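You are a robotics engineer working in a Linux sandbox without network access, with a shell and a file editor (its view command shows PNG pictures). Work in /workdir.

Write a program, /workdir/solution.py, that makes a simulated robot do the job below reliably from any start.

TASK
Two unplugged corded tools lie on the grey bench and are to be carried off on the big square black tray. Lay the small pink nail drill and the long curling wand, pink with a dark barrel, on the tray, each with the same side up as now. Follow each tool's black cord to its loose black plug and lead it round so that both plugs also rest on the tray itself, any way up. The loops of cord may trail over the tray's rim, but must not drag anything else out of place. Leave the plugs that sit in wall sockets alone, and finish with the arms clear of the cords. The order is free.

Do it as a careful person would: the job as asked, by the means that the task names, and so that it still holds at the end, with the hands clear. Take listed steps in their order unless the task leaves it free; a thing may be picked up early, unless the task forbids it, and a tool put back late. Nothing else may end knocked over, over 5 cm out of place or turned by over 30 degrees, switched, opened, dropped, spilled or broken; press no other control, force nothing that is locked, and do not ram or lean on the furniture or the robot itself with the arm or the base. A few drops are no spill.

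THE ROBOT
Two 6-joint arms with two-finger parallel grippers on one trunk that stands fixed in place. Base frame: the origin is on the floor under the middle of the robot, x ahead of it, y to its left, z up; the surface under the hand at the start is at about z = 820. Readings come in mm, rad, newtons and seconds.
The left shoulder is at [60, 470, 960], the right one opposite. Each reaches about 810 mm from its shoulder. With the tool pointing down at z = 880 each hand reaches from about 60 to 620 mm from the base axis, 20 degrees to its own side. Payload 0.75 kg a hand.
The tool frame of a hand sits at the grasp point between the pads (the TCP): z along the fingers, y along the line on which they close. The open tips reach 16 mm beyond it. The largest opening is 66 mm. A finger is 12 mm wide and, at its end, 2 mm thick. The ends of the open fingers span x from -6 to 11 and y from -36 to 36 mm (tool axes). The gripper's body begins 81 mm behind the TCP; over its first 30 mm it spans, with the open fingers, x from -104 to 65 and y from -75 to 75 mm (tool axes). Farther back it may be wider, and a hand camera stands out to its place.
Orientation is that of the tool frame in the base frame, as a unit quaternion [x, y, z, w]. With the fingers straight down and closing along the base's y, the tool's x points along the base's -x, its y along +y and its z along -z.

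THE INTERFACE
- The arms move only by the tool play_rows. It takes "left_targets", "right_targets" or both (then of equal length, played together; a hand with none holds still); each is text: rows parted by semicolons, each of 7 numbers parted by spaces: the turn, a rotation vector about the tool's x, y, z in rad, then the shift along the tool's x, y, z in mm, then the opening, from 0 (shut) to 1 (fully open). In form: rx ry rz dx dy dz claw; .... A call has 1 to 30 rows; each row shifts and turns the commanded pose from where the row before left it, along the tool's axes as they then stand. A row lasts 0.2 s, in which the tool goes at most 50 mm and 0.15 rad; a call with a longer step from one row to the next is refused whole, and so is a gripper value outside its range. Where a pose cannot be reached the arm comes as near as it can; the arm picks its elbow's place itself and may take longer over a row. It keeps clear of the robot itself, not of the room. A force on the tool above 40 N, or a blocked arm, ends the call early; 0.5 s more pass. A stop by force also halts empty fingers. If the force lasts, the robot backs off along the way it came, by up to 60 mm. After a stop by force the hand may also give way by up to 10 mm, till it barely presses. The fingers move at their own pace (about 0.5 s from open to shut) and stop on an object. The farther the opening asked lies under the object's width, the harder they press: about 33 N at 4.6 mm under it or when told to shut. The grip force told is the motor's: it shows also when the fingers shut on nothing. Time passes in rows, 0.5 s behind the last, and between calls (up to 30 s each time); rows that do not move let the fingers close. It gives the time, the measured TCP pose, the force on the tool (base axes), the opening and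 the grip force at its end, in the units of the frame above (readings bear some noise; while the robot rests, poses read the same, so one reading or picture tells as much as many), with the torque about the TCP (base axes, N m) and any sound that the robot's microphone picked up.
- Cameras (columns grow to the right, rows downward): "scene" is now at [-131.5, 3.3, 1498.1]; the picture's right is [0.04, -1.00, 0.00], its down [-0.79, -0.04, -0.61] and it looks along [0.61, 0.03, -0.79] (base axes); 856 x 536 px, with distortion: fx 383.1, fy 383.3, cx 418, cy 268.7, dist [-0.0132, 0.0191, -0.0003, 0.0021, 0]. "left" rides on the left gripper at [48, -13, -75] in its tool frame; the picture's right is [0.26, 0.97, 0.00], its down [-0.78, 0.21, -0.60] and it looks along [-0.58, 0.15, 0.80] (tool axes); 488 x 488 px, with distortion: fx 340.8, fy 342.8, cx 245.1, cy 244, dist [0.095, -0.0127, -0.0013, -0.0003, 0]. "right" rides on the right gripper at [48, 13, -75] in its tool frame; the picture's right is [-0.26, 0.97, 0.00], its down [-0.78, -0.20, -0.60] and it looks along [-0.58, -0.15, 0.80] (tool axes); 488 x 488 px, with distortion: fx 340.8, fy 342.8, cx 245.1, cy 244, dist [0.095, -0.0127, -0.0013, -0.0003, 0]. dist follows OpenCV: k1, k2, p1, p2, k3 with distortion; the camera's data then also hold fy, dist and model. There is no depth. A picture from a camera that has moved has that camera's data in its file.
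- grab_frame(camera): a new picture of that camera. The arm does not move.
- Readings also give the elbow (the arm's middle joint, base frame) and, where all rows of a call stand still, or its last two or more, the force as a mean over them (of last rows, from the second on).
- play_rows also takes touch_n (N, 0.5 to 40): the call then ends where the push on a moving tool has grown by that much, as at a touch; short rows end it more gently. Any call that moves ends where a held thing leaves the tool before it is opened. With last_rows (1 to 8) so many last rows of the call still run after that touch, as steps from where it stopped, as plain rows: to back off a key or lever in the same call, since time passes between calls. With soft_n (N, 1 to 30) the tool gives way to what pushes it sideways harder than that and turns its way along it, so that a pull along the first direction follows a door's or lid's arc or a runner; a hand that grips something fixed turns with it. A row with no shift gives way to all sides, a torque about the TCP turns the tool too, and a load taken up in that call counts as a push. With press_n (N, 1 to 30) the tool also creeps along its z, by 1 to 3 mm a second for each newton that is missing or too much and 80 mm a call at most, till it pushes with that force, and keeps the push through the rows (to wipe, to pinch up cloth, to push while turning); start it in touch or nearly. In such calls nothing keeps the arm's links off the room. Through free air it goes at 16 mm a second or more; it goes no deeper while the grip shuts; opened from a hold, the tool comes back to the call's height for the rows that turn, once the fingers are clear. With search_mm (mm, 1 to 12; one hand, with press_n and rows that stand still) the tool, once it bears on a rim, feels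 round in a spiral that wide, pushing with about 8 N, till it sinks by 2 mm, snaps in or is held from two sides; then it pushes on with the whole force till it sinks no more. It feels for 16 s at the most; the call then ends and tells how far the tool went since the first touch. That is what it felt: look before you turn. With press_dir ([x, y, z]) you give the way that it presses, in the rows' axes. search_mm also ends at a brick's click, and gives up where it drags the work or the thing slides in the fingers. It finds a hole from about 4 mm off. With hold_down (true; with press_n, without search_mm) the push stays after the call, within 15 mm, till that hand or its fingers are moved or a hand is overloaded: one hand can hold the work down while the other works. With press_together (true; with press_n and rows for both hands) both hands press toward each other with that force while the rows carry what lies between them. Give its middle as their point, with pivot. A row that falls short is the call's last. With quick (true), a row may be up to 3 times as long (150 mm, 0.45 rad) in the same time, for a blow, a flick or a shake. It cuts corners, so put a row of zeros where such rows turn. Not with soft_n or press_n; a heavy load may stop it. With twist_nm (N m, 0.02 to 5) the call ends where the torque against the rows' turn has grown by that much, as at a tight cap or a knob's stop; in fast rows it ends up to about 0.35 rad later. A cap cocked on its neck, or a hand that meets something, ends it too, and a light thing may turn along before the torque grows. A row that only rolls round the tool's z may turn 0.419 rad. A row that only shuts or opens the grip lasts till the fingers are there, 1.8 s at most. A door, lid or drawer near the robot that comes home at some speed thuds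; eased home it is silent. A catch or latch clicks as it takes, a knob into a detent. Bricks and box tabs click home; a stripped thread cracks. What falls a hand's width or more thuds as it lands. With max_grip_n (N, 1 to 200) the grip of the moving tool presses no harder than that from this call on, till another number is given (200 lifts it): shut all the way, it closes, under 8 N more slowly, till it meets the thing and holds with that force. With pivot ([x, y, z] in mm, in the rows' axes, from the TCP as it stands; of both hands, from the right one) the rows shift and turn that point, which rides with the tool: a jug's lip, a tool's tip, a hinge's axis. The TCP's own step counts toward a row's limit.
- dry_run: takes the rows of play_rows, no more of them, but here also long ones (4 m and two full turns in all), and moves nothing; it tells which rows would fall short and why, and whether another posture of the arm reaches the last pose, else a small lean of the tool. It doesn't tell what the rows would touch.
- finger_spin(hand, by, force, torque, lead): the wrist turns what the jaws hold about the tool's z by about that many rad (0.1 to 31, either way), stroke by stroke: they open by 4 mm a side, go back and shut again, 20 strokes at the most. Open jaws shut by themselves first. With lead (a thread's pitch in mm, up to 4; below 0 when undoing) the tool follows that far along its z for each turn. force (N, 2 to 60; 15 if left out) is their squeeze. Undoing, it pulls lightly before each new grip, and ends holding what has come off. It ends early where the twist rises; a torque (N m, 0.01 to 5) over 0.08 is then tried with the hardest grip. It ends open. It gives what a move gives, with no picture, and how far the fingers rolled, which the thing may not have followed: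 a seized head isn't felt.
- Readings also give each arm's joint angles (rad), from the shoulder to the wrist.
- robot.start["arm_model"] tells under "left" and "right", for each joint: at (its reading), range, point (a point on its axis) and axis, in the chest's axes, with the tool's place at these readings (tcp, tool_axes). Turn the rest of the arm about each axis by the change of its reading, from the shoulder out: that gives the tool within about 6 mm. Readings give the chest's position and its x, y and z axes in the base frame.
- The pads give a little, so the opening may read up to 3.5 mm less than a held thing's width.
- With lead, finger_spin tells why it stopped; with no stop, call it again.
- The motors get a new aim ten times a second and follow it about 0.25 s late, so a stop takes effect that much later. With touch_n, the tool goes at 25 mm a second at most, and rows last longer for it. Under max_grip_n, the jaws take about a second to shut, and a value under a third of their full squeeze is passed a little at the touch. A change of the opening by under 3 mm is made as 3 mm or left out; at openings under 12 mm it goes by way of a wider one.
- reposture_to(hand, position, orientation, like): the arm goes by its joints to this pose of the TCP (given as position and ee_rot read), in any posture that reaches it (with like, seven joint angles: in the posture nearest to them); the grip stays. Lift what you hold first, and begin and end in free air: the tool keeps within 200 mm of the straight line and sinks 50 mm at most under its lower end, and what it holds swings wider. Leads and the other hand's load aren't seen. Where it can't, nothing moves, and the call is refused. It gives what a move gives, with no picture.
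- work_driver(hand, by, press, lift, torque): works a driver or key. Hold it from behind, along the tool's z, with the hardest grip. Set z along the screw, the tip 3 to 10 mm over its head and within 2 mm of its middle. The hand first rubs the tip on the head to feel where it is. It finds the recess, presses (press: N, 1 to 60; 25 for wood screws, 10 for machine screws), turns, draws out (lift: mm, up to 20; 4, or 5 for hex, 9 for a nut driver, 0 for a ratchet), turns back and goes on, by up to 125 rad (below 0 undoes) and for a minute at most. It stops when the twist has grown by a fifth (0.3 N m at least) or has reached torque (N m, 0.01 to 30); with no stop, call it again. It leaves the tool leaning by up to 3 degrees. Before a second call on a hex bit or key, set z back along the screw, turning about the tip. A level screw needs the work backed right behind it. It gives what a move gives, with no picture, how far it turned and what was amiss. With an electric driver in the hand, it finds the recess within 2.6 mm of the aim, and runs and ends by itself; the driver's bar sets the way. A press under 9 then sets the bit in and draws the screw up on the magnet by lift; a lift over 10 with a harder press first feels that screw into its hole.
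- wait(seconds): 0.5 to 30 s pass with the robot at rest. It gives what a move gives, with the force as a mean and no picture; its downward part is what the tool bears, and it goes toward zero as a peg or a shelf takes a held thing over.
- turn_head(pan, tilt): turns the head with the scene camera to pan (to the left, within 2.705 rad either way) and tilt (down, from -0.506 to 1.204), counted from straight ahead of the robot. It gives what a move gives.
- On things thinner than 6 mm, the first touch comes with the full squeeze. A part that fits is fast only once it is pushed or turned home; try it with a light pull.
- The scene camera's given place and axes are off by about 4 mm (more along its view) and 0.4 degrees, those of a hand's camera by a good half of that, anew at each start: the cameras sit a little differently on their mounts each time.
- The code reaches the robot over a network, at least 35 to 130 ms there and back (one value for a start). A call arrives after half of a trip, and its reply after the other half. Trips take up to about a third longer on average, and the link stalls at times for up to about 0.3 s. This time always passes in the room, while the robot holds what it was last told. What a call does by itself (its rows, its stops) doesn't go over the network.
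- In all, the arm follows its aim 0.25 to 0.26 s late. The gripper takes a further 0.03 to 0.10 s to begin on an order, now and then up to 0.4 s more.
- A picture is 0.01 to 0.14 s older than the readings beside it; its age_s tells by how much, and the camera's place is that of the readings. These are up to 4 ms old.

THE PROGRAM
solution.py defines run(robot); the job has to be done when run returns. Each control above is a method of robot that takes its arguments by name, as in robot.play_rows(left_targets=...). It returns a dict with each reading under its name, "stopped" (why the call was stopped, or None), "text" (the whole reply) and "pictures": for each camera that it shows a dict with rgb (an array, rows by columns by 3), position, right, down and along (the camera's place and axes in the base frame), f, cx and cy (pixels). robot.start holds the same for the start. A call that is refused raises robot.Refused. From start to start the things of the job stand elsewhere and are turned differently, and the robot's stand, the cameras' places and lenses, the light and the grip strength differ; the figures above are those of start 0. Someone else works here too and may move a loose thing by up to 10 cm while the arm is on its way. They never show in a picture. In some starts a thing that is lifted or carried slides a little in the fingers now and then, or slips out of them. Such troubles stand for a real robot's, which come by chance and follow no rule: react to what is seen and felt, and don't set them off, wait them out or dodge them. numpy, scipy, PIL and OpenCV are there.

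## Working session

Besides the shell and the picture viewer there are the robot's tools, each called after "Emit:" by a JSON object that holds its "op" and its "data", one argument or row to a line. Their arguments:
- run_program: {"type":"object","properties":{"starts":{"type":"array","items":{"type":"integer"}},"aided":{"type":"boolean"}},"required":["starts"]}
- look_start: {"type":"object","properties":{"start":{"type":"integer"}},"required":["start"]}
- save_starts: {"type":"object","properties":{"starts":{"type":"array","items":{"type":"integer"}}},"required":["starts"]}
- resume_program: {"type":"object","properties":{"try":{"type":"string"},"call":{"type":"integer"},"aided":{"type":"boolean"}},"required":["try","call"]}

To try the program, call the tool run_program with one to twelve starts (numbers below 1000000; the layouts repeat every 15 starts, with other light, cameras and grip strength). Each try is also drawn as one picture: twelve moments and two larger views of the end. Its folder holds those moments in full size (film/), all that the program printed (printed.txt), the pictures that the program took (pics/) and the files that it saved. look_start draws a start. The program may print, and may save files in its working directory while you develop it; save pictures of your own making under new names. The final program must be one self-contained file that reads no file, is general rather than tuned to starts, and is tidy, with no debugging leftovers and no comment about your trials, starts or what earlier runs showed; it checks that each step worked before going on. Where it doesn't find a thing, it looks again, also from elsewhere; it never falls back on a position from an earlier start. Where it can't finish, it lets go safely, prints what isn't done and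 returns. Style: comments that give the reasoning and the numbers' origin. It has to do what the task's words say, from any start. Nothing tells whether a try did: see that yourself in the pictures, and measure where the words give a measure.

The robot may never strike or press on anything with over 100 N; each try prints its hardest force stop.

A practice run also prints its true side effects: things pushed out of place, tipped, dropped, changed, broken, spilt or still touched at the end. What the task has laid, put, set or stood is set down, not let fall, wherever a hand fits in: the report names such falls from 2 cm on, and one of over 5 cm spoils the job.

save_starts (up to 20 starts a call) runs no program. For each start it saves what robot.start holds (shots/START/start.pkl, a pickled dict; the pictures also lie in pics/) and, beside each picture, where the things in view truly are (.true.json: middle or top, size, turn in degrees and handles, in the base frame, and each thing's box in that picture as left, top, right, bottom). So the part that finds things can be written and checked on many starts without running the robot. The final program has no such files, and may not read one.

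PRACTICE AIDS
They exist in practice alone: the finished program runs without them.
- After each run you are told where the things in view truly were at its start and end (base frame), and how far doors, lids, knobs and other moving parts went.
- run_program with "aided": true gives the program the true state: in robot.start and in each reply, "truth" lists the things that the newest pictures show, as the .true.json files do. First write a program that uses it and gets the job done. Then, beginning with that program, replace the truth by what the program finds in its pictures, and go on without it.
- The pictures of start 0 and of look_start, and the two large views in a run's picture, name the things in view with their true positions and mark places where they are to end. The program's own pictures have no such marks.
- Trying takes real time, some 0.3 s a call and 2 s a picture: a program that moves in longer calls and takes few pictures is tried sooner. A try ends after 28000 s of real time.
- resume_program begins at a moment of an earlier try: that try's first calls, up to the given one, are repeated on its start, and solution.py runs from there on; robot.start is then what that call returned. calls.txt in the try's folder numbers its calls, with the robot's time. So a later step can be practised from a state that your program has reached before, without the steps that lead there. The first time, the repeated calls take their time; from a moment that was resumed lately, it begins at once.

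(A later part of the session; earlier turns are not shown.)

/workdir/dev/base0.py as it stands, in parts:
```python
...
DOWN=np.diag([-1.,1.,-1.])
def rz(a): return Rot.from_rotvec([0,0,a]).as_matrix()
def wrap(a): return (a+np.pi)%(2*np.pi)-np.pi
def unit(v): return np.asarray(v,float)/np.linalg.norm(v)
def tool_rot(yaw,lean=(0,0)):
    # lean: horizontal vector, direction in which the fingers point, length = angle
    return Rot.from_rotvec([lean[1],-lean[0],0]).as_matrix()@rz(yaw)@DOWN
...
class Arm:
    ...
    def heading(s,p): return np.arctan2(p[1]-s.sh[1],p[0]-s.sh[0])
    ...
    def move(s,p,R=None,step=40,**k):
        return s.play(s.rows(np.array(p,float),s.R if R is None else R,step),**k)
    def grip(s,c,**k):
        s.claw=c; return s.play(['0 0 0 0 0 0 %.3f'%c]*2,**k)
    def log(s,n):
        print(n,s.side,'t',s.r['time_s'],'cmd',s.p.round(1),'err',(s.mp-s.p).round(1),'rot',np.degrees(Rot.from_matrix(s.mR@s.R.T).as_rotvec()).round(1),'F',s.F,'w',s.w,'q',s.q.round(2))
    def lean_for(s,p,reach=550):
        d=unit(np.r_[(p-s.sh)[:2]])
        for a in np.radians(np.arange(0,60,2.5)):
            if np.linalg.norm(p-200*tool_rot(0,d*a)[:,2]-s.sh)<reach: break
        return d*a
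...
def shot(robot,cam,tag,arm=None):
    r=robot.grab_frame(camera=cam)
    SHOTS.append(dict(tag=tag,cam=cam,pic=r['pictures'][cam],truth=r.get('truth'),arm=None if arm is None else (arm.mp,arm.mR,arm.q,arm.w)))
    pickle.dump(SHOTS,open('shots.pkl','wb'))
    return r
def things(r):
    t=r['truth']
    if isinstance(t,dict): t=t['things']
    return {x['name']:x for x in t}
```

Emit:
{"op": "run_program", "data": {
  "starts": [0,9],
  "aided": true
}}

```text
start 0: the program ran to its end; ended at 68 s after 38 calls; force stops 0; side effects: none; picture: runs/003_start0/film.png
truly, at the start (base frame, mm): nail drill middle [411.0, 229.0, 834.0], turned 179.0 degrees; serving tray middle [397.0, -1.0, 827.0], turned -95.0 degrees; curling wand middle [479.0, -266.0, 841.0], turned -89.0 degrees; curling wand plug middle [330.0, -431.0, 841.0], turned -161.0 degrees; nail drill plug middle [457.0, 355.0, 843.0], turned 157.0 degrees; nail drill switch middle [415.0, 230.0, 851.0], turned to -12.0 degrees (shut -12.0, open 12.0); nail drill bit middle [314.0, 230.0, 834.0], turned to -0.0 degrees (shut 0.0, open 360.0); nail drill cord middle [334.0, 294.0, 834.0]; colour mixer paddle middle [662.0, 105.0, 1083.0], turned to 0.0 degrees (shut 0.0, open 360.0); colour mixer switch middle [604.0, 43.0, 841.0], turned to -12.0 degrees (shut -12.0, open 12.0); curling wand switch middle [548.0, -265.0, 865.0], turned to -12.0 degrees (shut -12.0, open 12.0); sectioning clip lever middle [480.0, 447.0, 832.0], turned to -0.0 degrees (shut 0.0, open 30.0); sectioning clip middle [480.0, 447.0, 821.0], turned -93.0 degrees; sectioning clip lever middle [508.0, 445.0, 832.0], turned to -0.0 degrees (shut 0.0, open 30.0); sectioning clip middle [508.0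, 445.0, 821.0], turned -91.0 degrees; curling wand cord middle [546.0, -421.0, 839.0]
truly, at the end (base frame, mm): nail drill middle [411.0, 229.0, 834.0], turned 179.0 degrees; serving tray middle [397.0, -1.0, 827.0], turned -95.0 degrees; curling wand middle [479.0, -266.0, 841.0], turned -89.0 degrees; curling wand plug middle [330.0, -431.0, 841.0], turned -161.0 degrees; nail drill plug middle [457.0, 355.0, 843.0], turned 157.0 degrees; sectioning clip lever middle [480.0, 447.0, 832.0], turned to -0.0 degrees (shut 0.0, open 30.0); colour scale tare button middle [504.0, -530.0, 839.0], slid to -0.0 (shut 0.0, open 2.0); sectioning clip middle [480.0, 447.0, 821.0], turned -93.0 degrees; sectioning clip lever middle [480.0, 555.0, 832.0], turned to -0.0 degrees (shut 0.0, open 30.0); nail drill cord middle [334.0, 294.0, 834.0]; sectioning clip lever middle [508.0, 445.0, 832.0], turned to -0.0 degrees (shut 0.0, open 30.0); sectioning clip middle [480.0, 555.0, 821.0], turned -92.0 degrees; sectioning clip middle [508.0, 445.0, 821.0], turned -91.0 degrees; sectioning clip lever middle [508.0, 555.0, 832.0], turned to -0.0 degrees (shut 0.0, open 30.0); curling wand cord middle [546.0, -421.0, 839.0]; sectioning clip middle [508.0, 555.0, 821.0], turned -85.0 degrees
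truly, parts that move: nail drill switch turns from -12 (shut) to 12 (open) degrees: -12 at the start, -12 to -12 on the way, -12 at the end; nail drill bit turns from 0 (shut) to 360 (open) degrees: -0 at the start, -0 to -0 on the way, -0 at the end; colour mixer paddle turns from 0 (shut) to 360 (open) degrees: 0 at the start, 0 to 0 on the way, 0 at the end; colour mixer switch turns from -12 (shut) to 12 (open) degrees: -12 at the start, -12 to -12 on the way, -12 at the end; curling wand switch turns from -12 (shut) to 12 (open) degrees: -12 at the start, -12 to -12 on the way, -12 at the end; sectioning clip lever turns from 0 (shut) to 30 (open) degrees: -0 at the start, -0 to -0 on the way, -0 at the end; sectioning clip lever turns from 0 (shut) to 30 (open) degrees: -0 at the start, -0 to -0 on the way, -0 at the end; sectioning clip lever turns from 0 (shut) to 30 (open) degrees: -0 at the start, -0 to -0 on the way, -0 at the end
  1.84 0.01 1.24 0.  ]
nail drill left t 10.9 cmd [379.9 189.9 904. ] err [-2.   2.5  3.7] rot [-0.4  0.2 -0.3] F [-10.2  10.7   0.1] w 65.9 q [0.71 0.31 0.   1.68 0.01 1.16 1.6 ]
nail drill left t 16.0 cmd [426.2 254.9 904. ] err [-1.3 -0.7  2.7] rot [-0.9 -0.1  0.3] F [-11.4   6.1  -1.9] w 65.9 q [ 0.53  0.31  0.    1.68  0.01  1.15 -1.57]
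nail drill plug left t 19.3 cmd [399.4 371.7 963. ] err [ 1.8 -3.  -4.6] rot [-0.5  0.5 -0.5] F [15.1 -5.9 -0.9] w 65.9 q [ 0.28  0.05  0.    1.86  0.01  1.24 -0.01]
nail drill plug left t 22.1 cmd [439.7 308.1 913. ] err [-3.5  1.   2.6] rot [-0.7  0.4 -0.3] F [-14.1   6.3   0. ] w 65.9 q [0.4  0.26 0.   1.72 0.01 1.16 1.6 ]
nail drill plug left t 27.2 cmd [463.3 384.3 913. ] err [-2.  -2.7  2. ] rot [-0.8 -0.2  0.3] F [-4.2 -0.4  1.7] w 65.9 q [ 0.21  0.26  0.    1.72  0.01  1.16 -1.57]
serving tray left t 29.6 cmd [321.4 104.7 997. ] err [-0.6  2.5  1.4] rot [-0.4 -0.2 -0.2] F [-10.9  14.8  -7. ] w 65.9 q [ 0.95  0.3   0.    1.37  0.    1.46 -0.01]
serving tray left t 32.5 cmd [271.  -33.2 997. ] err [0.5 2.4 2.7] rot [ 0.3 -0.2  0.1] F [-8.2 20.3 -5.1] w 65.9 q [ 1.17  0.49  0.    1.1  -0.    1.3   1.42]
curling wand right t 38.0 cmd [ 425.1 -292.3  961. ] err [-3.6 -1.8  3.6] rot [ 0.3  0.1 -0.6] F [-11.6  -5.8  -1.9] w 65.9 q [0.45 0.18 0.   1.66 0.01 1.3  0.  ]
curling wand right t 40.9 cmd [ 497.7 -312.4  911. ] err [-3.4  1.6  2.8] rot [ 0.3  0.5 -0.1] F [-14.7  -4.8   0.1] w 65.9 q [ 0.35  0.43  0.    1.46  0.01  1.25 -1.61]
curling wand right t 45.9 cmd [ 464. -240.  911.] err [ 0.9 -1.3  2.7] rot [0.4 0.  0.5] F [-13.   -8.3  -2.3] w 65.9 q [0.51 0.43 0.   1.46 0.01 1.25 1.55]
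curling wand plug right t 48.5 cmd [ 270.6 -439.6  961. ] err [ 3.3 -0.1  0.1] rot [0.8 0.3 0. ] F [12.4  1.4  0.1] w 65.9 q [ 0.13 -0.42  0.    2.32  0.02  1.24 -0.02]
curling wand plug right t 51.4 cmd [ 333.6 -480.9  911. ] err [-3.2  1.2  2. ] rot [ 0.7 -0.1  0. ] F [-11.    1.5   0. ] w 65.9 q [-0.04 -0.16  0.    2.26  0.01  1.03 -1.7 ]
curling wand plug right t 56.5 cmd [ 323.6 -401.7  911. ] err [-0.6 -0.   1.5] rot [0.8 0.1 0.2] F [-0.6 -1.2  1.2] w 65.9 q [ 0.24 -0.15  0.    2.26  0.02  1.03  1.59]
serving tray right t 60.7 cmd [ 321.1 -106.6  997. ] err [-0.8 -2.6  4.4] rot [ 0.4 -0.3 -0.3] F [-10.2 -13.9  -5.2] w 65.9 q [0.95 0.3  0.   1.37 0.   1.47 0.  ]
serving tray right t 63.5 cmd [ 467.9 -110.   997. ] err [-4.  -0.6  5.3] rot [-0.2  0.2 -0. ] F [-15.8 -13.   -3.8] w 65.9 q [ 0.73  0.48  0.    1.11 -0.    1.3  -1.42]

start 9: the program ran to its end; ended at 68 s after 38 calls; force stops 0; side effects: none; picture: runs/003_start9/film.png
truly, at the start (base frame, mm): nail drill middle [290.0, 179.0, 834.0], turned 150.0 degrees; serving tray middle [420.0, -50.0, 827.0], turned 0.0 degrees; curling wand middle [416.0, -298.0, 841.0], turned -103.0 degrees; curling wand plug middle [269.0, -442.0, 841.0], turned -141.0 degrees; nail drill plug middle [457.0, 213.0, 841.0], turned -146.0 degrees; nail drill switch middle [294.0, 178.0, 851.0], turned to -12.0 degrees (shut -12.0, open 12.0); nail drill bit middle [206.0, 228.0, 834.0], turned to 0.0 degrees (shut 0.0, open 360.0); nail drill cord middle [242.0, 217.0, 800.0]; curling wand switch middle [484.0, -314.0, 865.0], turned to -12.0 degrees (shut -12.0, open 12.0); colour mixer paddle middle [662.0, 105.0, 1083.0], turned to 0.0 degrees (shut 0.0, open 360.0); colour mixer switch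 middle [604.0, 43.0, 841.0], turned to -12.0 degrees (shut -12.0, open 12.0); curling wand cord middle [451.0, -465.0, 834.0]; colour scale tare button middle [504.0, -530.0, 839.0], slid to -0.0 (shut 0.0, open 2.0); sectioning clip lever middle [480.0, 445.0, 832.0], turned to -0.0 degrees (shut 0.0, open 30.0); colour scale middle [590.0, -475.0, 829.0], turned -90.0 degrees; colour mixer middle [720.0, 105.0, 921.0], turned -90.0 degrees
truly, at the end (base frame, mm): nail drill middle [290.0, 179.0, 834.0], turned 150.0 degrees; serving tray middle [420.0, -50.0, 827.0], turned 0.0 degrees; curling wand middle [416.0, -298.0, 841.0], turned -103.0 degrees; curling wand plug middle [269.0, -442.0, 841.0], turned -141.0 degrees; nail drill plug middle [457.0, 213.0, 841.0], turned -146.0 degrees; curling wand cord middle [451.0, -465.0, 834.0]; sectioning clip lever middle [480.0, 445.0, 832.0], turned to -0.0 degrees (shut 0.0, open 30.0); colour scale tare button middle [504.0, -530.0, 839.0], slid to -0.0 (shut 0.0, open 2.0); curling wand switch middle [484.0, -314.0, 865.0], turned to -12.0 degrees (shut -12.0, open 12.0); sectioning clip middle [480.0, 445.0, 821.0], turned -93.0 degrees; sectioning clip lever middle [480.0, 555.0, 832.0], turned to -0.0 degrees (shut 0.0, open 30.0); sectioning clip lever middle [508.0, 445.0, 832.0], turned to -0.0 degrees (shut 0.0, open 30.0); sectioning clip middle [480.0, 555.0, 821.0], turned -92.0 degrees; sectioning clip middle [508.0, 445.0, 821.0], turned -91.0 degrees; sectioning clip lever middle [508.0, 555.0, 832.0], turned to -0.0 degrees (shut 0.0, open 30.0); sectioning clip middle [508.0, 555.0, 821.0], turned -85.0 degrees
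truly, parts that move: nail drill switch turns from -12 (shut) to 12 (open) degrees: -12 at the start, -12 to -12 on the way, -12 at the end; nail drill bit turns from 0 (shut) to 360 (open) degrees: 0 at the start, 0 to 0 on the way, 0 at the end; curling wand switch turns from -12 (shut) to 12 (open) degrees: -12 at the start, -12 to -12 on the way, -12 at the end; colour mixer paddle turns from 0 (shut) to 360 (open) degrees: 0 at the start, 0 to 0 on the way, 0 at the end; colour mixer switch turns from -12 (shut) to 12 (open) degrees: -12 at the start, -12 to -12 on the way, -12 at the end; colour scale tare button slides from 0 (shut) to 2 (open) mm: -0 at the start, -0 to -0 on the way, -0 at the end; sectioning clip lever turns from 0 (shut) to 30 (open) degrees: -0 at the start, -0 to -0 on the way, -0 at the end; sectioning clip lever turns from 0 (shut) to 30 (open) degrees: -0 at the start, -0 to -0 on the way, -0 at the end
1.2   0.  ]
nail drill left t 11.1 cmd [248.7 150.8 904. ] err [-0.3  1.4  4.1] rot [-0.4 -0.5  0. ] F [-6.8 12.3 -1.2] w 66.0 q [ 1.04  0.14  0.    1.92 -0.    1.07  1.64]
nail drill left t 16.2 cmd [312.2 199.2 904. ] err [-2.2  0.1  3.8] rot [-0.4 -0.3  0.3] F [-9.4  8.4 -1.5] w 66.0 q [ 0.82  0.14  0.    1.92  0.    1.07 -1.57]
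nail drill plug left t 19.7 cmd [406.6 245.6 961. ] err [-2.5 -0.6  3.2] rot [-0.6 -0.4 -0.3] F [-12.9   7.8  -3.4] w 66.0 q [ 0.58  0.2   0.    1.63  0.    1.3  -0.  ]
nail drill plug left t 22.6 cmd [426.9 173.1 911. ] err [-1.7  2.9  4.7] rot [-0.3  0.1 -0.2] F [-12.4  10.8   0.1] w 66.0 q [0.68 0.44 0.   1.43 0.01 1.26 1.6 ]
nail drill plug left t 27.6 cmd [471.5 239.3 911. ] err [-2.7 -0.4  4.5] rot [-0.8 -0.1  0.2] F [-10.7   5.1   0.2] w 66.0 q [ 0.51  0.44  0.    1.44  0.01  1.26 -1.57]
serving tray left t 30.1 cmd [346.   56.9 997. ] err [-1.6  2.3  4.6] rot [-0.4 -0.3 -0.1] F [-12.4  17.8  -7. ] w 66.0 q [ 0.96  0.47  0.    1.1   0.    1.52 -0.  ]
serving tray left t 33.4 cmd [293.6 -80.2 997. ] err [0.5 3.6 4.9] rot [0.4 0.  0.1] F [-6.5 19.7 -2.7] w 66.0 q [1.17 0.53 0.   1.07 0.   1.07 1.4 ]
curling wand right t 39.0 cmd [ 362.  -324.1  961. ] err [ 1.  -0.2  6.5] rot [ 0.5 -0.5 -0.4] F [-0.2 -1.   5.3] w 66.0 q [ 0.45 -0.03  0.    1.92  0.    1.24  0.  ]
curling wand right t 41.9 cmd [ 434.5 -344.4  911. ] err [-3.4  0.2  3.1] rot [ 0.3 -0.   0. ] F [-12.3  -2.9  -0.1] w 66.0 q [ 0.32  0.21  0.    1.8   0.    1.13 -1.63]
curling wand right t 47.0 cmd [ 401.1 -272.   911. ] err [ 0.5 -2.4  2.9] rot [ 0.2 -0.3  0.4] F [-5.8 -3.5  1. ] w 66.0 q [0.52 0.21 0.   1.8  0.   1.13 1.56]
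curling wand plug right t 49.4 cmd [ 209.5 -450.   961. ] err [2.3 2.6 0.2] rot [ 0.4 -0.1 -0.2] F [11.2  2.4  1.1] w 66.0 q [ 0.14 -0.66  0.    2.48  0.    1.33  0.01]
curling wand plug right t 52.3 cmd [ 272.1 -491.9  911. ] err [-2.9  1.6  1.3] rot [ 0.6 -0.1 -0.2] F [-10.4   2.3   0.1] w 66.0 q [-0.11 -0.36  0.    2.45  0.01  1.05 -1.74]
curling wand plug right t 57.4 cmd [ 262.9 -412.6  911. ] err [-2.1 -1.  -0.5] rot [0.2 0.4 0.3] F [ 2.6 -0.7 -2. ] w 66.0 q [ 0.27 -0.36  0.    2.46  0.01  1.05  1.62]
serving tray right t 61.4 cmd [ 335.4 -148.7  997. ] err [ 0.1 -2.2  3.1] rot [ 0.2 -0.4 -0.2] F [ -9.1 -11.4  -5.1] w 66.0 q [ 0.86  0.22  0.    1.49 -0.    1.43  0.  ]
serving tray right t 64.2 cmd [ 481.3 -164.6  997. ] err [-2.9 -0.5  2.8] rot [-0.  -0.2  0.2] F [-16.6 -10.6  -5.2] w 66.0 q [ 0.63  0.48  0.    1.1  -0.    1.43 -1.44]
```

```bash
cd /workdir; ls runs/003_start0; cat > dev/sheet.py <<'E'
import pickle,cv2,numpy as np,sys
def sheet(ims,cols,out):
    h=max(i.shape[0] for i in ims);w=max(i.shape[1] for i in ims)
    ims=[np.pad(i,((0,h-i.shape[0]),(0,w-i.shape[1]),(0,0))) for i in ims]
    while len(ims)%cols: ims.append(ims[0]*0)
    cv2.imwrite(out,np.vstack([np.hstack(ims[i:i+cols]) for i in range(0,len(ims),cols)])[:,:,::-1])
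if __name__=='__main__':
    S=pickle.load(open(sys.argv[1],'rb'))
    for side in('left','right'):
        sheet([s['pic']['rgb'] for s in S if s['cam']==side],4,f'view/{side}.png')
    sheet([cv2.resize(s['pic']['rgb'],None,fx=2,fy=2,interpolation=cv2.INTER_CUBIC) for s in S if s['cam']=='scene'][:1],1,'view/scene.png')
E
python3 dev/sheet.py runs/003_start0/shots.pkl
```

```text
calls.txt
film
film.png
pics
printed.txt
shots.pkl
solution.py
```

View /workdir/view/left.png

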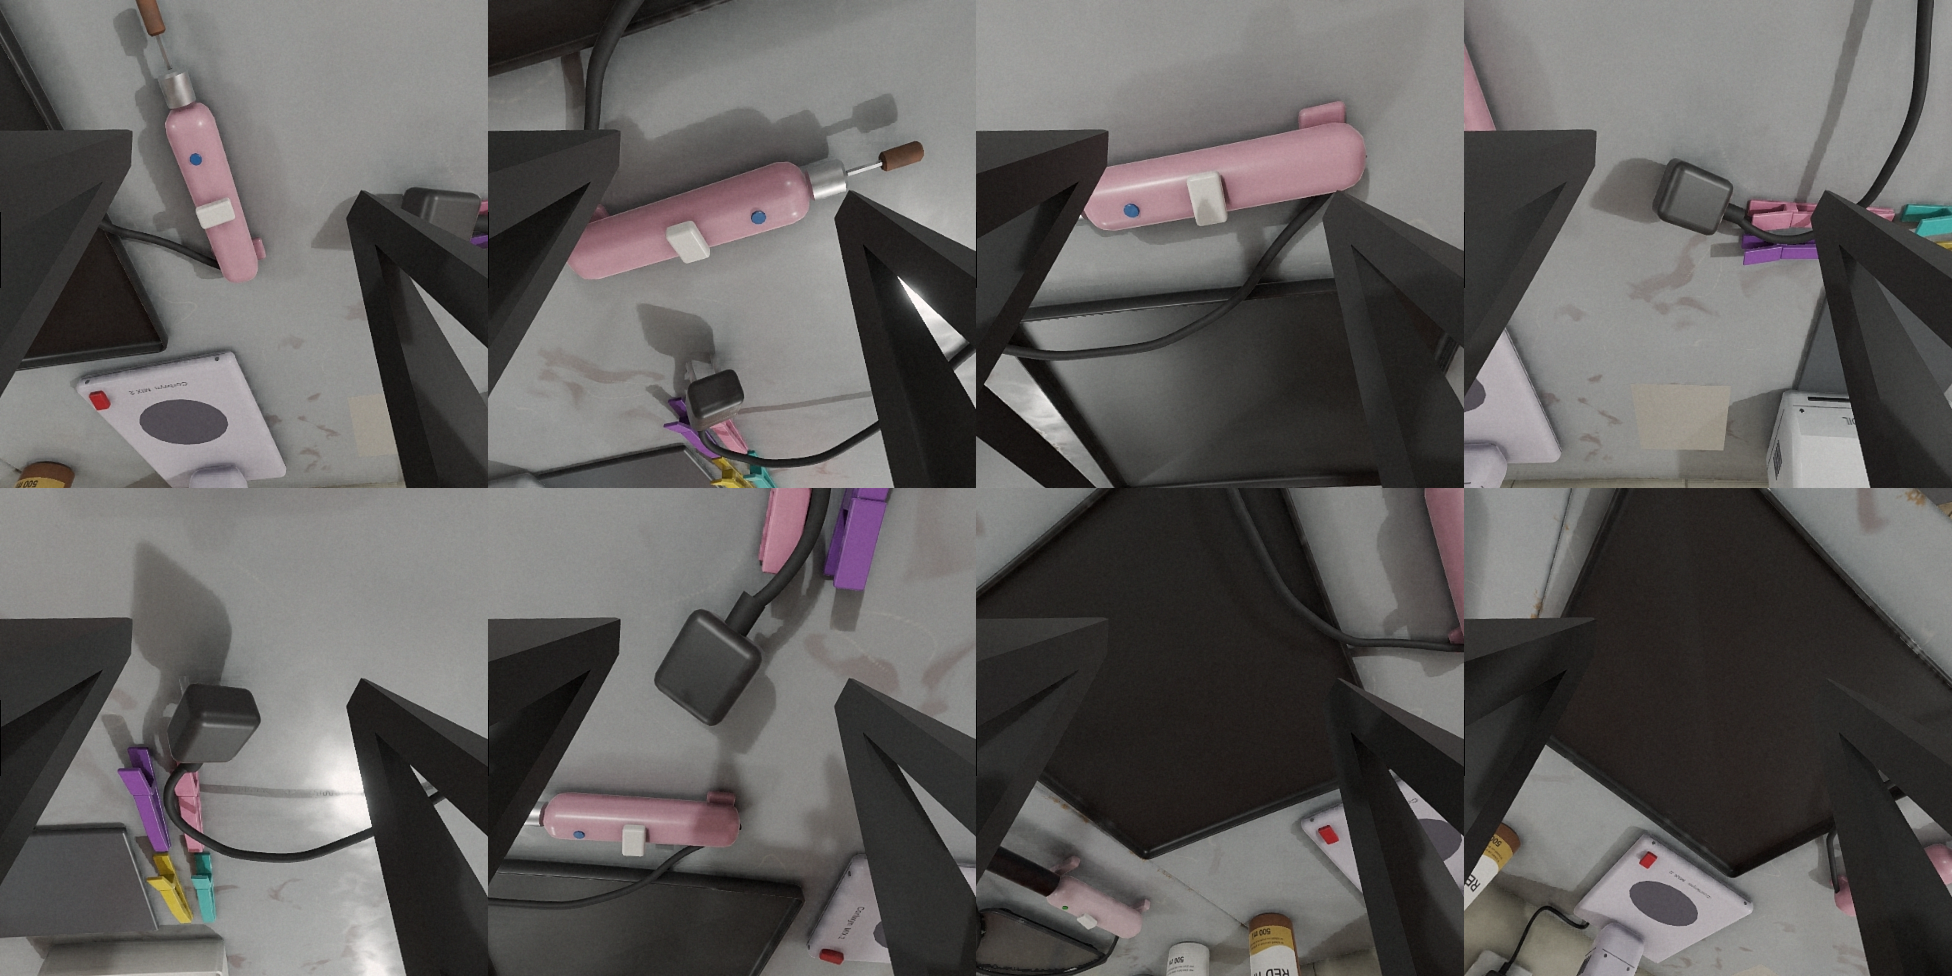

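View /workdir/view/right.png

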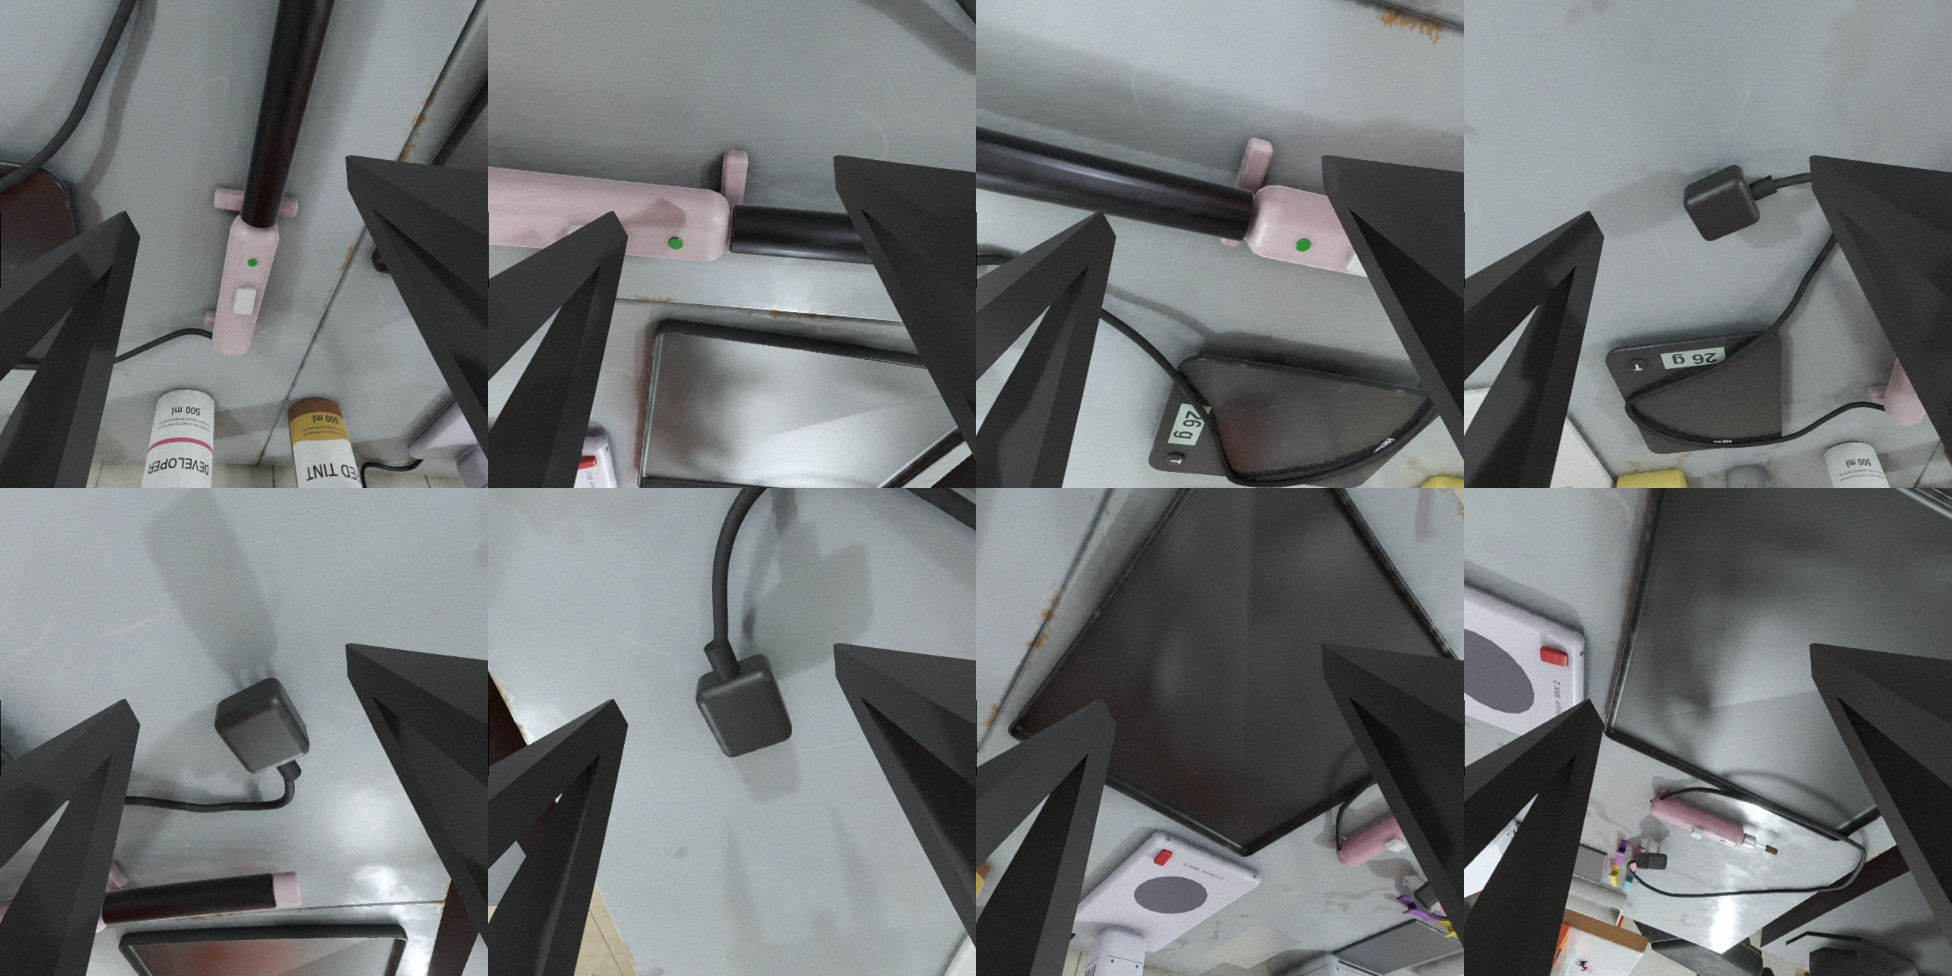

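View /workdir/view/scene.png

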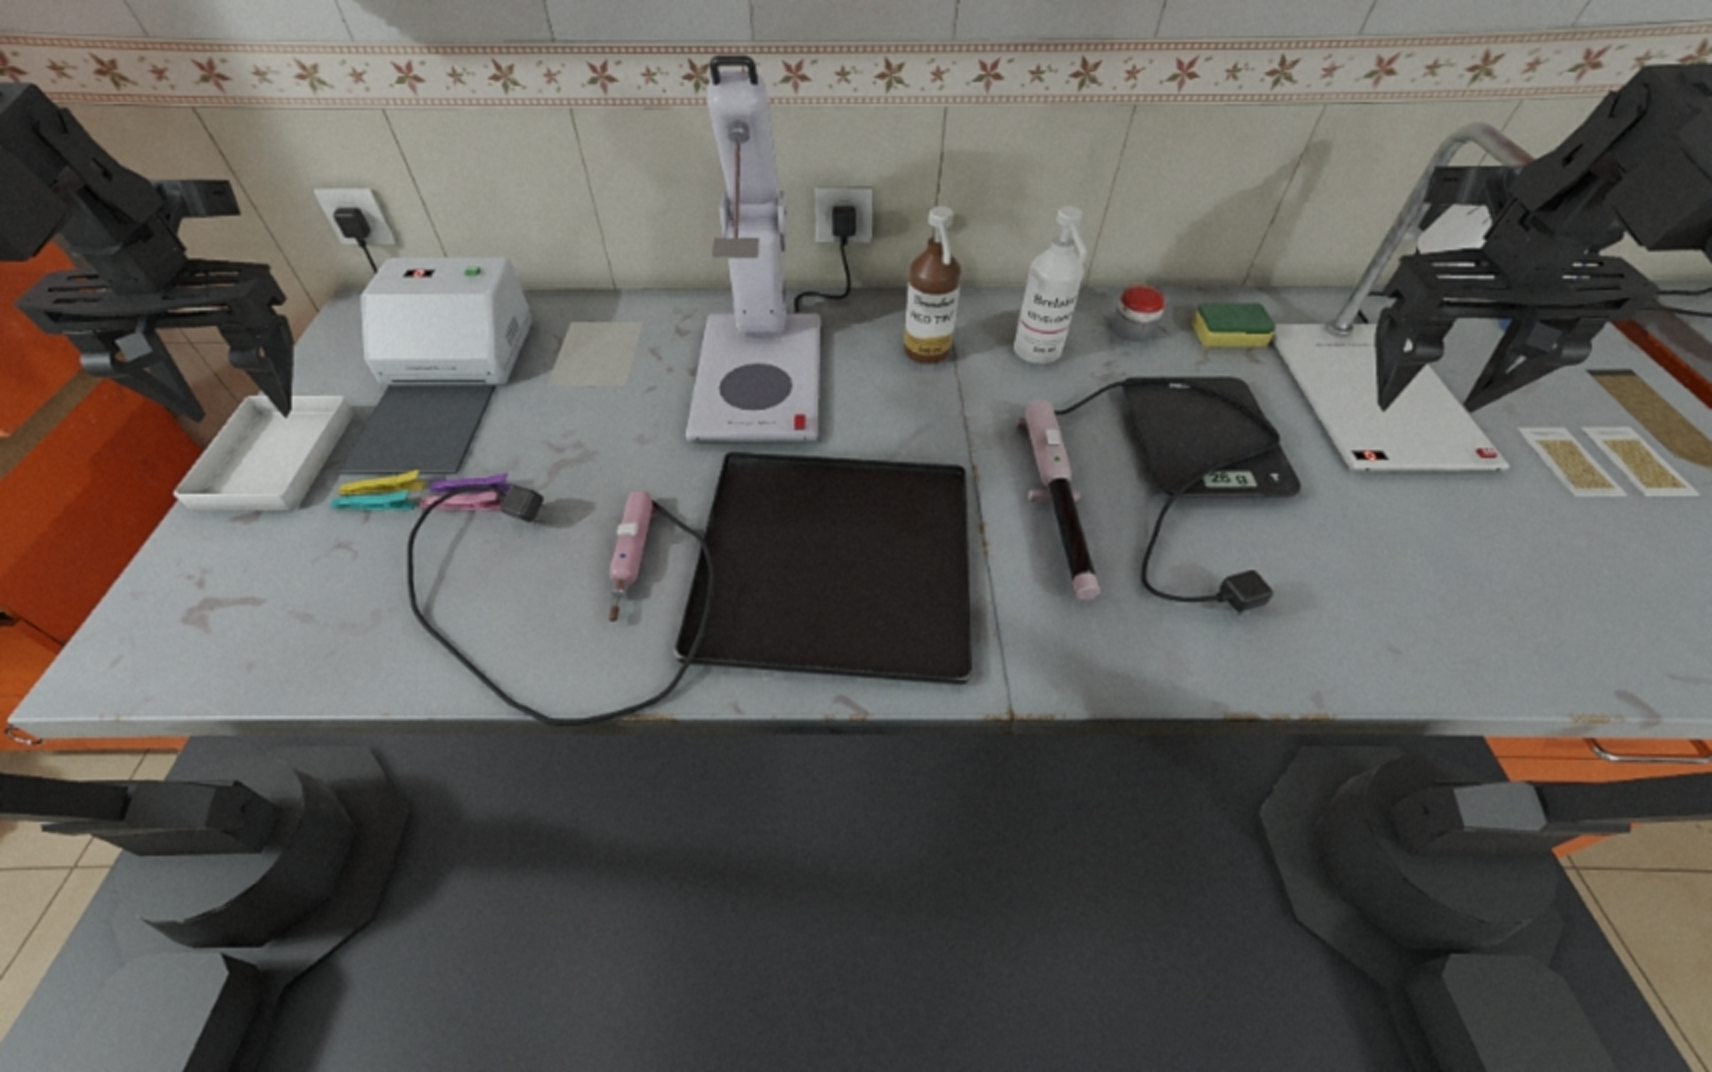

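```bash
cd /workdir; cat > dev/over.py <<'E'
import pickle,cv2,numpy as np,sys
from scipy.spatial.transform import Rotation as Rot
from sheet import sheet
def proj(p,P):
    R=np.c_[p['right'],p['down'],p['along']]
    q=(np.atleast_2d(P)-p['position'])@R
    x,y=q[:,0]/q[:,2],q[:,1]/q[:,2]
    k1,k2,p1,p2,k3=p['dist'];r2=x*x+y*y;g=1+k1*r2+k2*r2*r2
    o=np.c_[p['f']*(x*g+2*p1*x*y+p2*(r2+2*x*x))+p['cx'],p['fy']*(y*g+p1*(r2+2*y*y)+2*p2*x*y)+p['cy']]
    o[(q[:,2]<10)|(r2>2.5)]=np.nan
    return o
C=np.array([[a,b,c] for a in(-.5,.5) for b in(-.5,.5) for c in(-.5,.5)])
E=[(i,j) for i in range(8) for j in range(i) if abs(C[i]-C[j]).sum()==1]
S=pickle.load(open(sys.argv[1],'rb'))
T=S[0]['truth']; T=T['things'] if isinstance(T,dict) else T
ims=[]
for s in S[1:]:
    im=s['pic']['rgb'].copy()
    for th in T:
        if 'size' in th:
            P=(C*th['size'])@Rot.from_euler('z',th['yaw'],degrees=True).as_matrix().T+th['centre']
            for i,j in E:
                for u in proj(s['pic'],np.linspace(P[i],P[j],100)):
                    if np.isfinite(u).all() and 0<=u[0]<488 and 0<=u[1]<488: im[int(u[1]),int(u[0])]=(0,255,0)
    u=proj(s['pic'],s['arm'][0])[0];cv2.circle(im,(int(u[0]),int(u[1])),3,(255,0,0),-1)
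    ims.append(im)
sheet(ims,4,'view/o.png')
print(T[:3])
E
python3 dev/over.py runs/003_start9/shots.pkl
```

```text
[{'name': 'nail drill', 'centre': [290.0, 179.0, 834.0], 'size': [147.0, 40.0, 28.0], 'yaw': 150.0, 'tilt': 0, 'foot_top_z': [820.0, 848.0]}, {'name': 'serving tray', 'centre': [420.0, -50.0, 827.0], 'size': [300.0, 300.0, 14.0], 'yaw': 0.0, 'tilt': 0, 'foot_top_z': [820.0, 834.0]}, {'name': 'curling wand', 'centre': [416.0, -298.0, 841.0], 'size': [60.0, 300.0, 42.0], 'yaw': -103.0, 'tilt': 0, 'foot_top_z': [820.0, 862.0]}]
```

View /workdir/view/o.png

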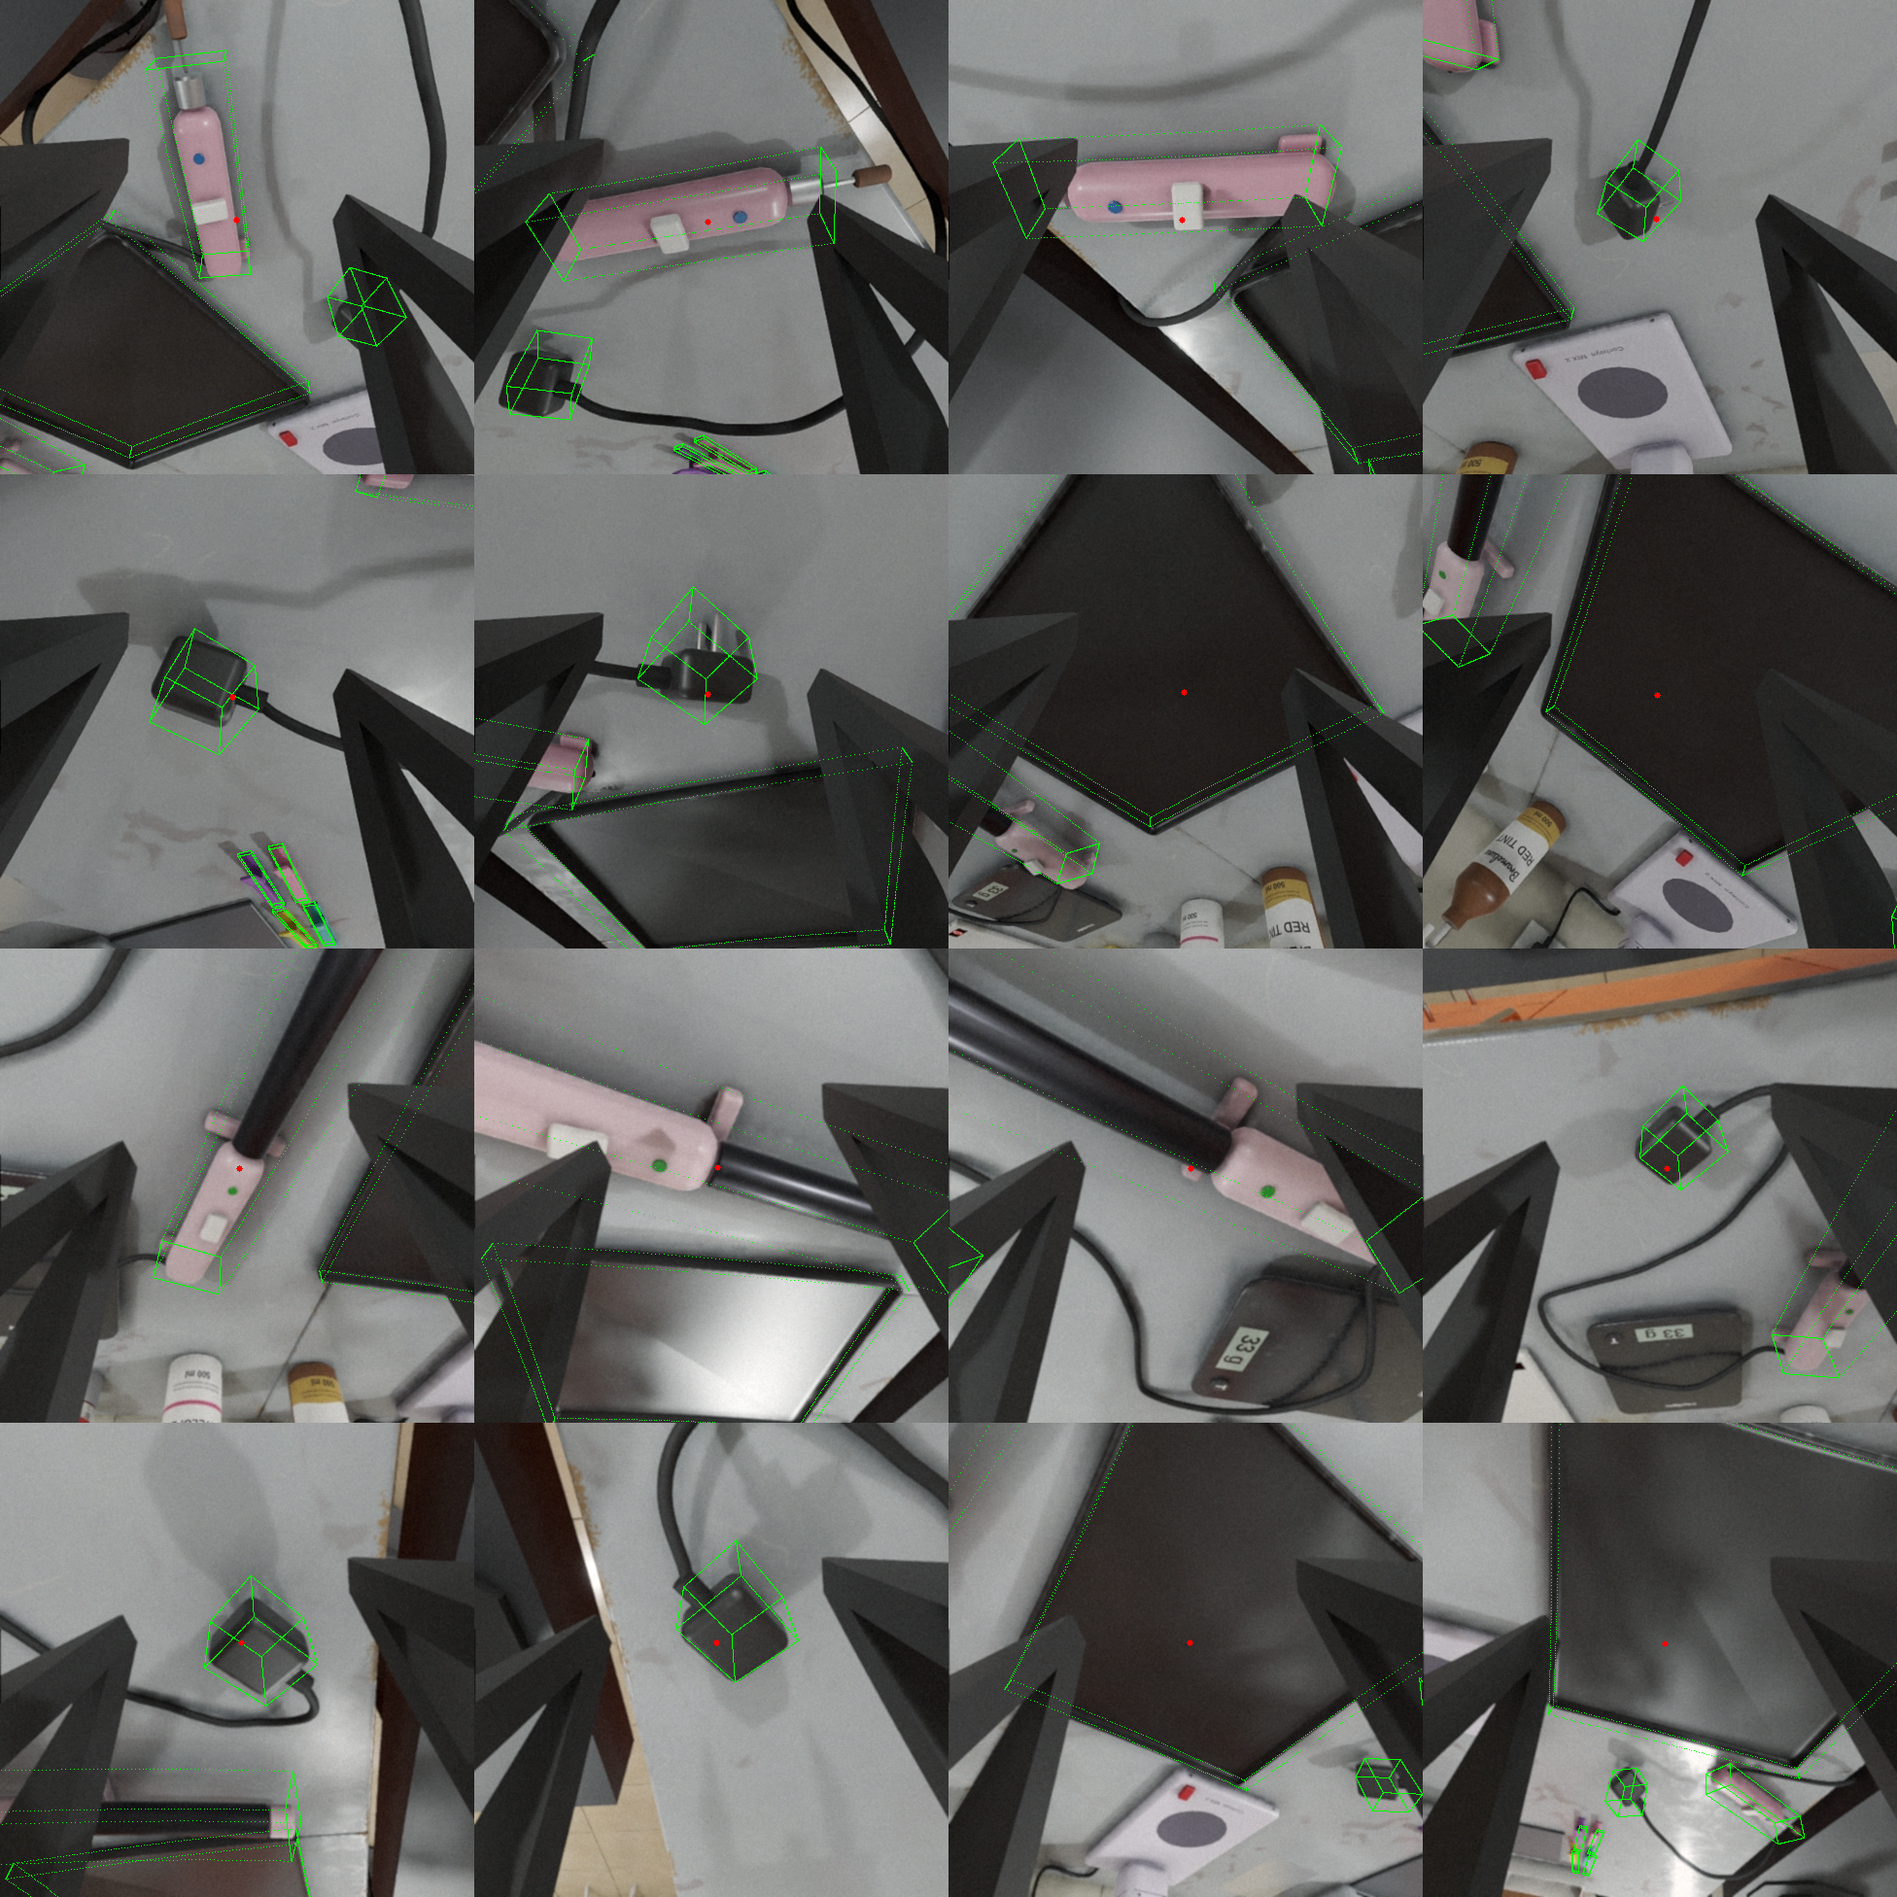

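```bash
cd /workdir; which gcc cc clang; cat dev/base0.py > solution.py; cat > dev/exp2.py <<'E'
def dirv(a): return np.array([np.cos(a),np.sin(a),0.])
def posture(arm,p,R):
    w=p-200*R[:,2]-arm.sh;d=np.linalg.norm(w)
    if d>600: return d,0,0,0
    h=np.arctan2(w[1],w[0]);el=np.arcsin(w[2]/d)-np.arccos((d*d+300**2-306**2)/(2*d*300))
    f=dirv(h)*np.cos(el)+[0,0,np.sin(el)];side=dirv(h+np.pi/2)
    ax=np.cross(f,R[:,2]);bend=np.arctan2(np.linalg.norm(ax),f@R[:,2]);ax=unit(ax)
    return d,np.arctan2(np.cross(side,ax)@f,side@ax),bend,np.arctan2(np.cross(ax,R[:,1])@R[:,2],ax@R[:,1])
def strain(arm,p,R):
    d,a,b,c=posture(arm,p,R)
    if d>572 or d<230 or abs(a)>1.3 or not .35<b<2.1 or abs(c)>2.8: return 1e6
    return max(0,d-540)/30+.1*c*c
def pose_of(T,n):
    t=T[n];c=np.array(t['centre']);y=np.radians(t['yaw'])
    if n=='nail drill': return c,y
    return c,y-np.pi/2
GR={'nail drill':(-20,841),'curling wand':(-42,847)}
def plan_tool(arm,n,c,y,goals):
    best=(1e9,)
    off,z=GR[n]
    g=np.r_[(c+off*dirv(y))[:2],z]
    for gc,gy,cost in goals:
        p=np.r_[(gc+off*dirv(gy))[:2],z+3]
        for flip in(0,np.pi):
            for pitch in np.radians(np.arange(-30,31,7.5)):
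                R0=tool_rot(y+flip,pitch*dirv(y)[:2])
                s0=strain(arm,g,R0)+strain(arm,g-80*R0[:,2],R0)
                for roll in np.radians([-15,-10,-5,0,5,10,15]):
                    R1=Rot.from_rotvec(roll*dirv(gy)).as_matrix()@rz(gy-y)@R0
                    turn=arm.heading(p)+wrap(gy+flip-arm.heading(p))-arm.heading(g)-wrap(y+flip-arm.heading(g))
                    s=s0+strain(arm,p,R1)+strain(arm,p+[0,0,50],R1)+cost+2*abs(pitch)+6*abs(roll)+abs(turn)
                    if s<best[0]: best=(s,g,R0,p,R1,gc,gy,np.degrees([pitch,roll,turn]))
    print(n,best[0],best[5:])
    return best[1:7]
def run(robot):
    L,R=Arm(robot,'left'),Arm(robot,'right')
    robot.turn_head(pan=0,tilt=0.88)
    def park(a):
        a.move(np.r_[(a.p-100*a.R[:,2])[:2]-20*dirv(a.heading(a.p))[:2],max(a.p[2],960)]) if a.p[2]<1000 else 0
        a.move([320,a.sh[1],1120],DOWN)
    park(L);park(R)
    T=things(shot(robot,'scene','park'))
    def transfer(a,n,g,R0,p,R1,lift):
        h=g-80*R0[:,2]
        a.move(h+[0,0,40],R0);a.move(h,R0);shot(robot,a.side,'hover '+n,a)
        a.move(g-35*R0[:,2],R0,step=20);e=a.mp-a.p;shot(robot,a.side,'close '+n,a)
        a.move(g-e,R0,step=15);a.log('at')
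        a.grip(0);a.log('grip')
        a.move(g+[0,0,lift],R0,step=20);a.log('lift');shot(robot,a.side,'held '+n,a)
        a.move(p+[0,0,lift],R1,step=25);a.move(p+[0,0,25],R1,step=20);e=a.mp-a.p;shot(robot,a.side,'over '+n,a);shot(robot,'scene','over '+n,a)
        a.move(p-e,R1,step=10);a.log('down')
        a.grip(.85);a.move(p-80*R1[:,2],R1,step=20);a.grip(1);shot(robot,a.side,'left '+n,a)
        park(a);T.update(things(shot(robot,'scene','after '+n)));print(T[n])
    tc=np.array(T['serving tray']['centre']);ty=np.radians((T['serving tray']['yaw']+45)%90-45)
    n='curling wand'
    g,R0,p,R1,wc,wy=plan_tool(R,n,*pose_of(T,n),[(tc,ty+np.pi/4,0),(tc,ty+3*np.pi/4,0)])
    transfer(R,n,g,R0,p,R1,45)
    sx=-1 if abs(wrap(wy-ty))<1.5 else 1
    n='nail drill'
    goals=[(tc+rz(ty)@[sx*105,10,0],ty-np.pi/2,0)]
    g,R0,p,R1,dc,dy=plan_tool(L,n,*pose_of(T,n),goals)
    transfer(L,n,g,R0,p,R1,45)
    for a,n,spot,out in((R,'curling wand plug',[-sx*70,-85,0],-np.pi/2),(L,'nail drill plug',[sx*15,90,0],np.pi/2)):
        c,y=pose_of(T,n);g=np.r_[c[:2],852];p=np.r_[(tc+rz(ty)@spot)[:2],855]
        best=(1e9,)
        for flip in(0,np.pi):
            R0=tool_rot(y+flip,a.lean_for(g+[0,0,100],565))
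            for turn in np.radians(np.arange(-150,151,15)):
                R1=tool_rot(y+flip+turn,a.lean_for(p+[0,0,100],565))
                t=a.heading(p)+wrap(y+flip+turn-a.heading(p))-a.heading(g)-wrap(y+flip-a.heading(g))
                s=strain(a,g,R0)+strain(a,p,R1)+.5*abs(t)+wrap(y+turn-ty-out)**2
                if s<best[0]: best=(s,R0,R1,t)
        print(n,best[0],np.degrees(best[3]))
        transfer(a,n,g,best[1],p,best[2],100)
E
cat dev/exp2.py >> solution.py
```

```text
which: no gcc in (/usr/local/sbin:/usr/local/bin:/usr/sbin:/usr/bin:/sbin:/bin)
which: no cc in (/usr/local/sbin:/usr/local/bin:/usr/sbin:/usr/bin:/sbin:/bin)
which: no clang in (/usr/local/sbin:/usr/local/bin:/usr/sbin:/usr/bin:/sbin:/bin)
```

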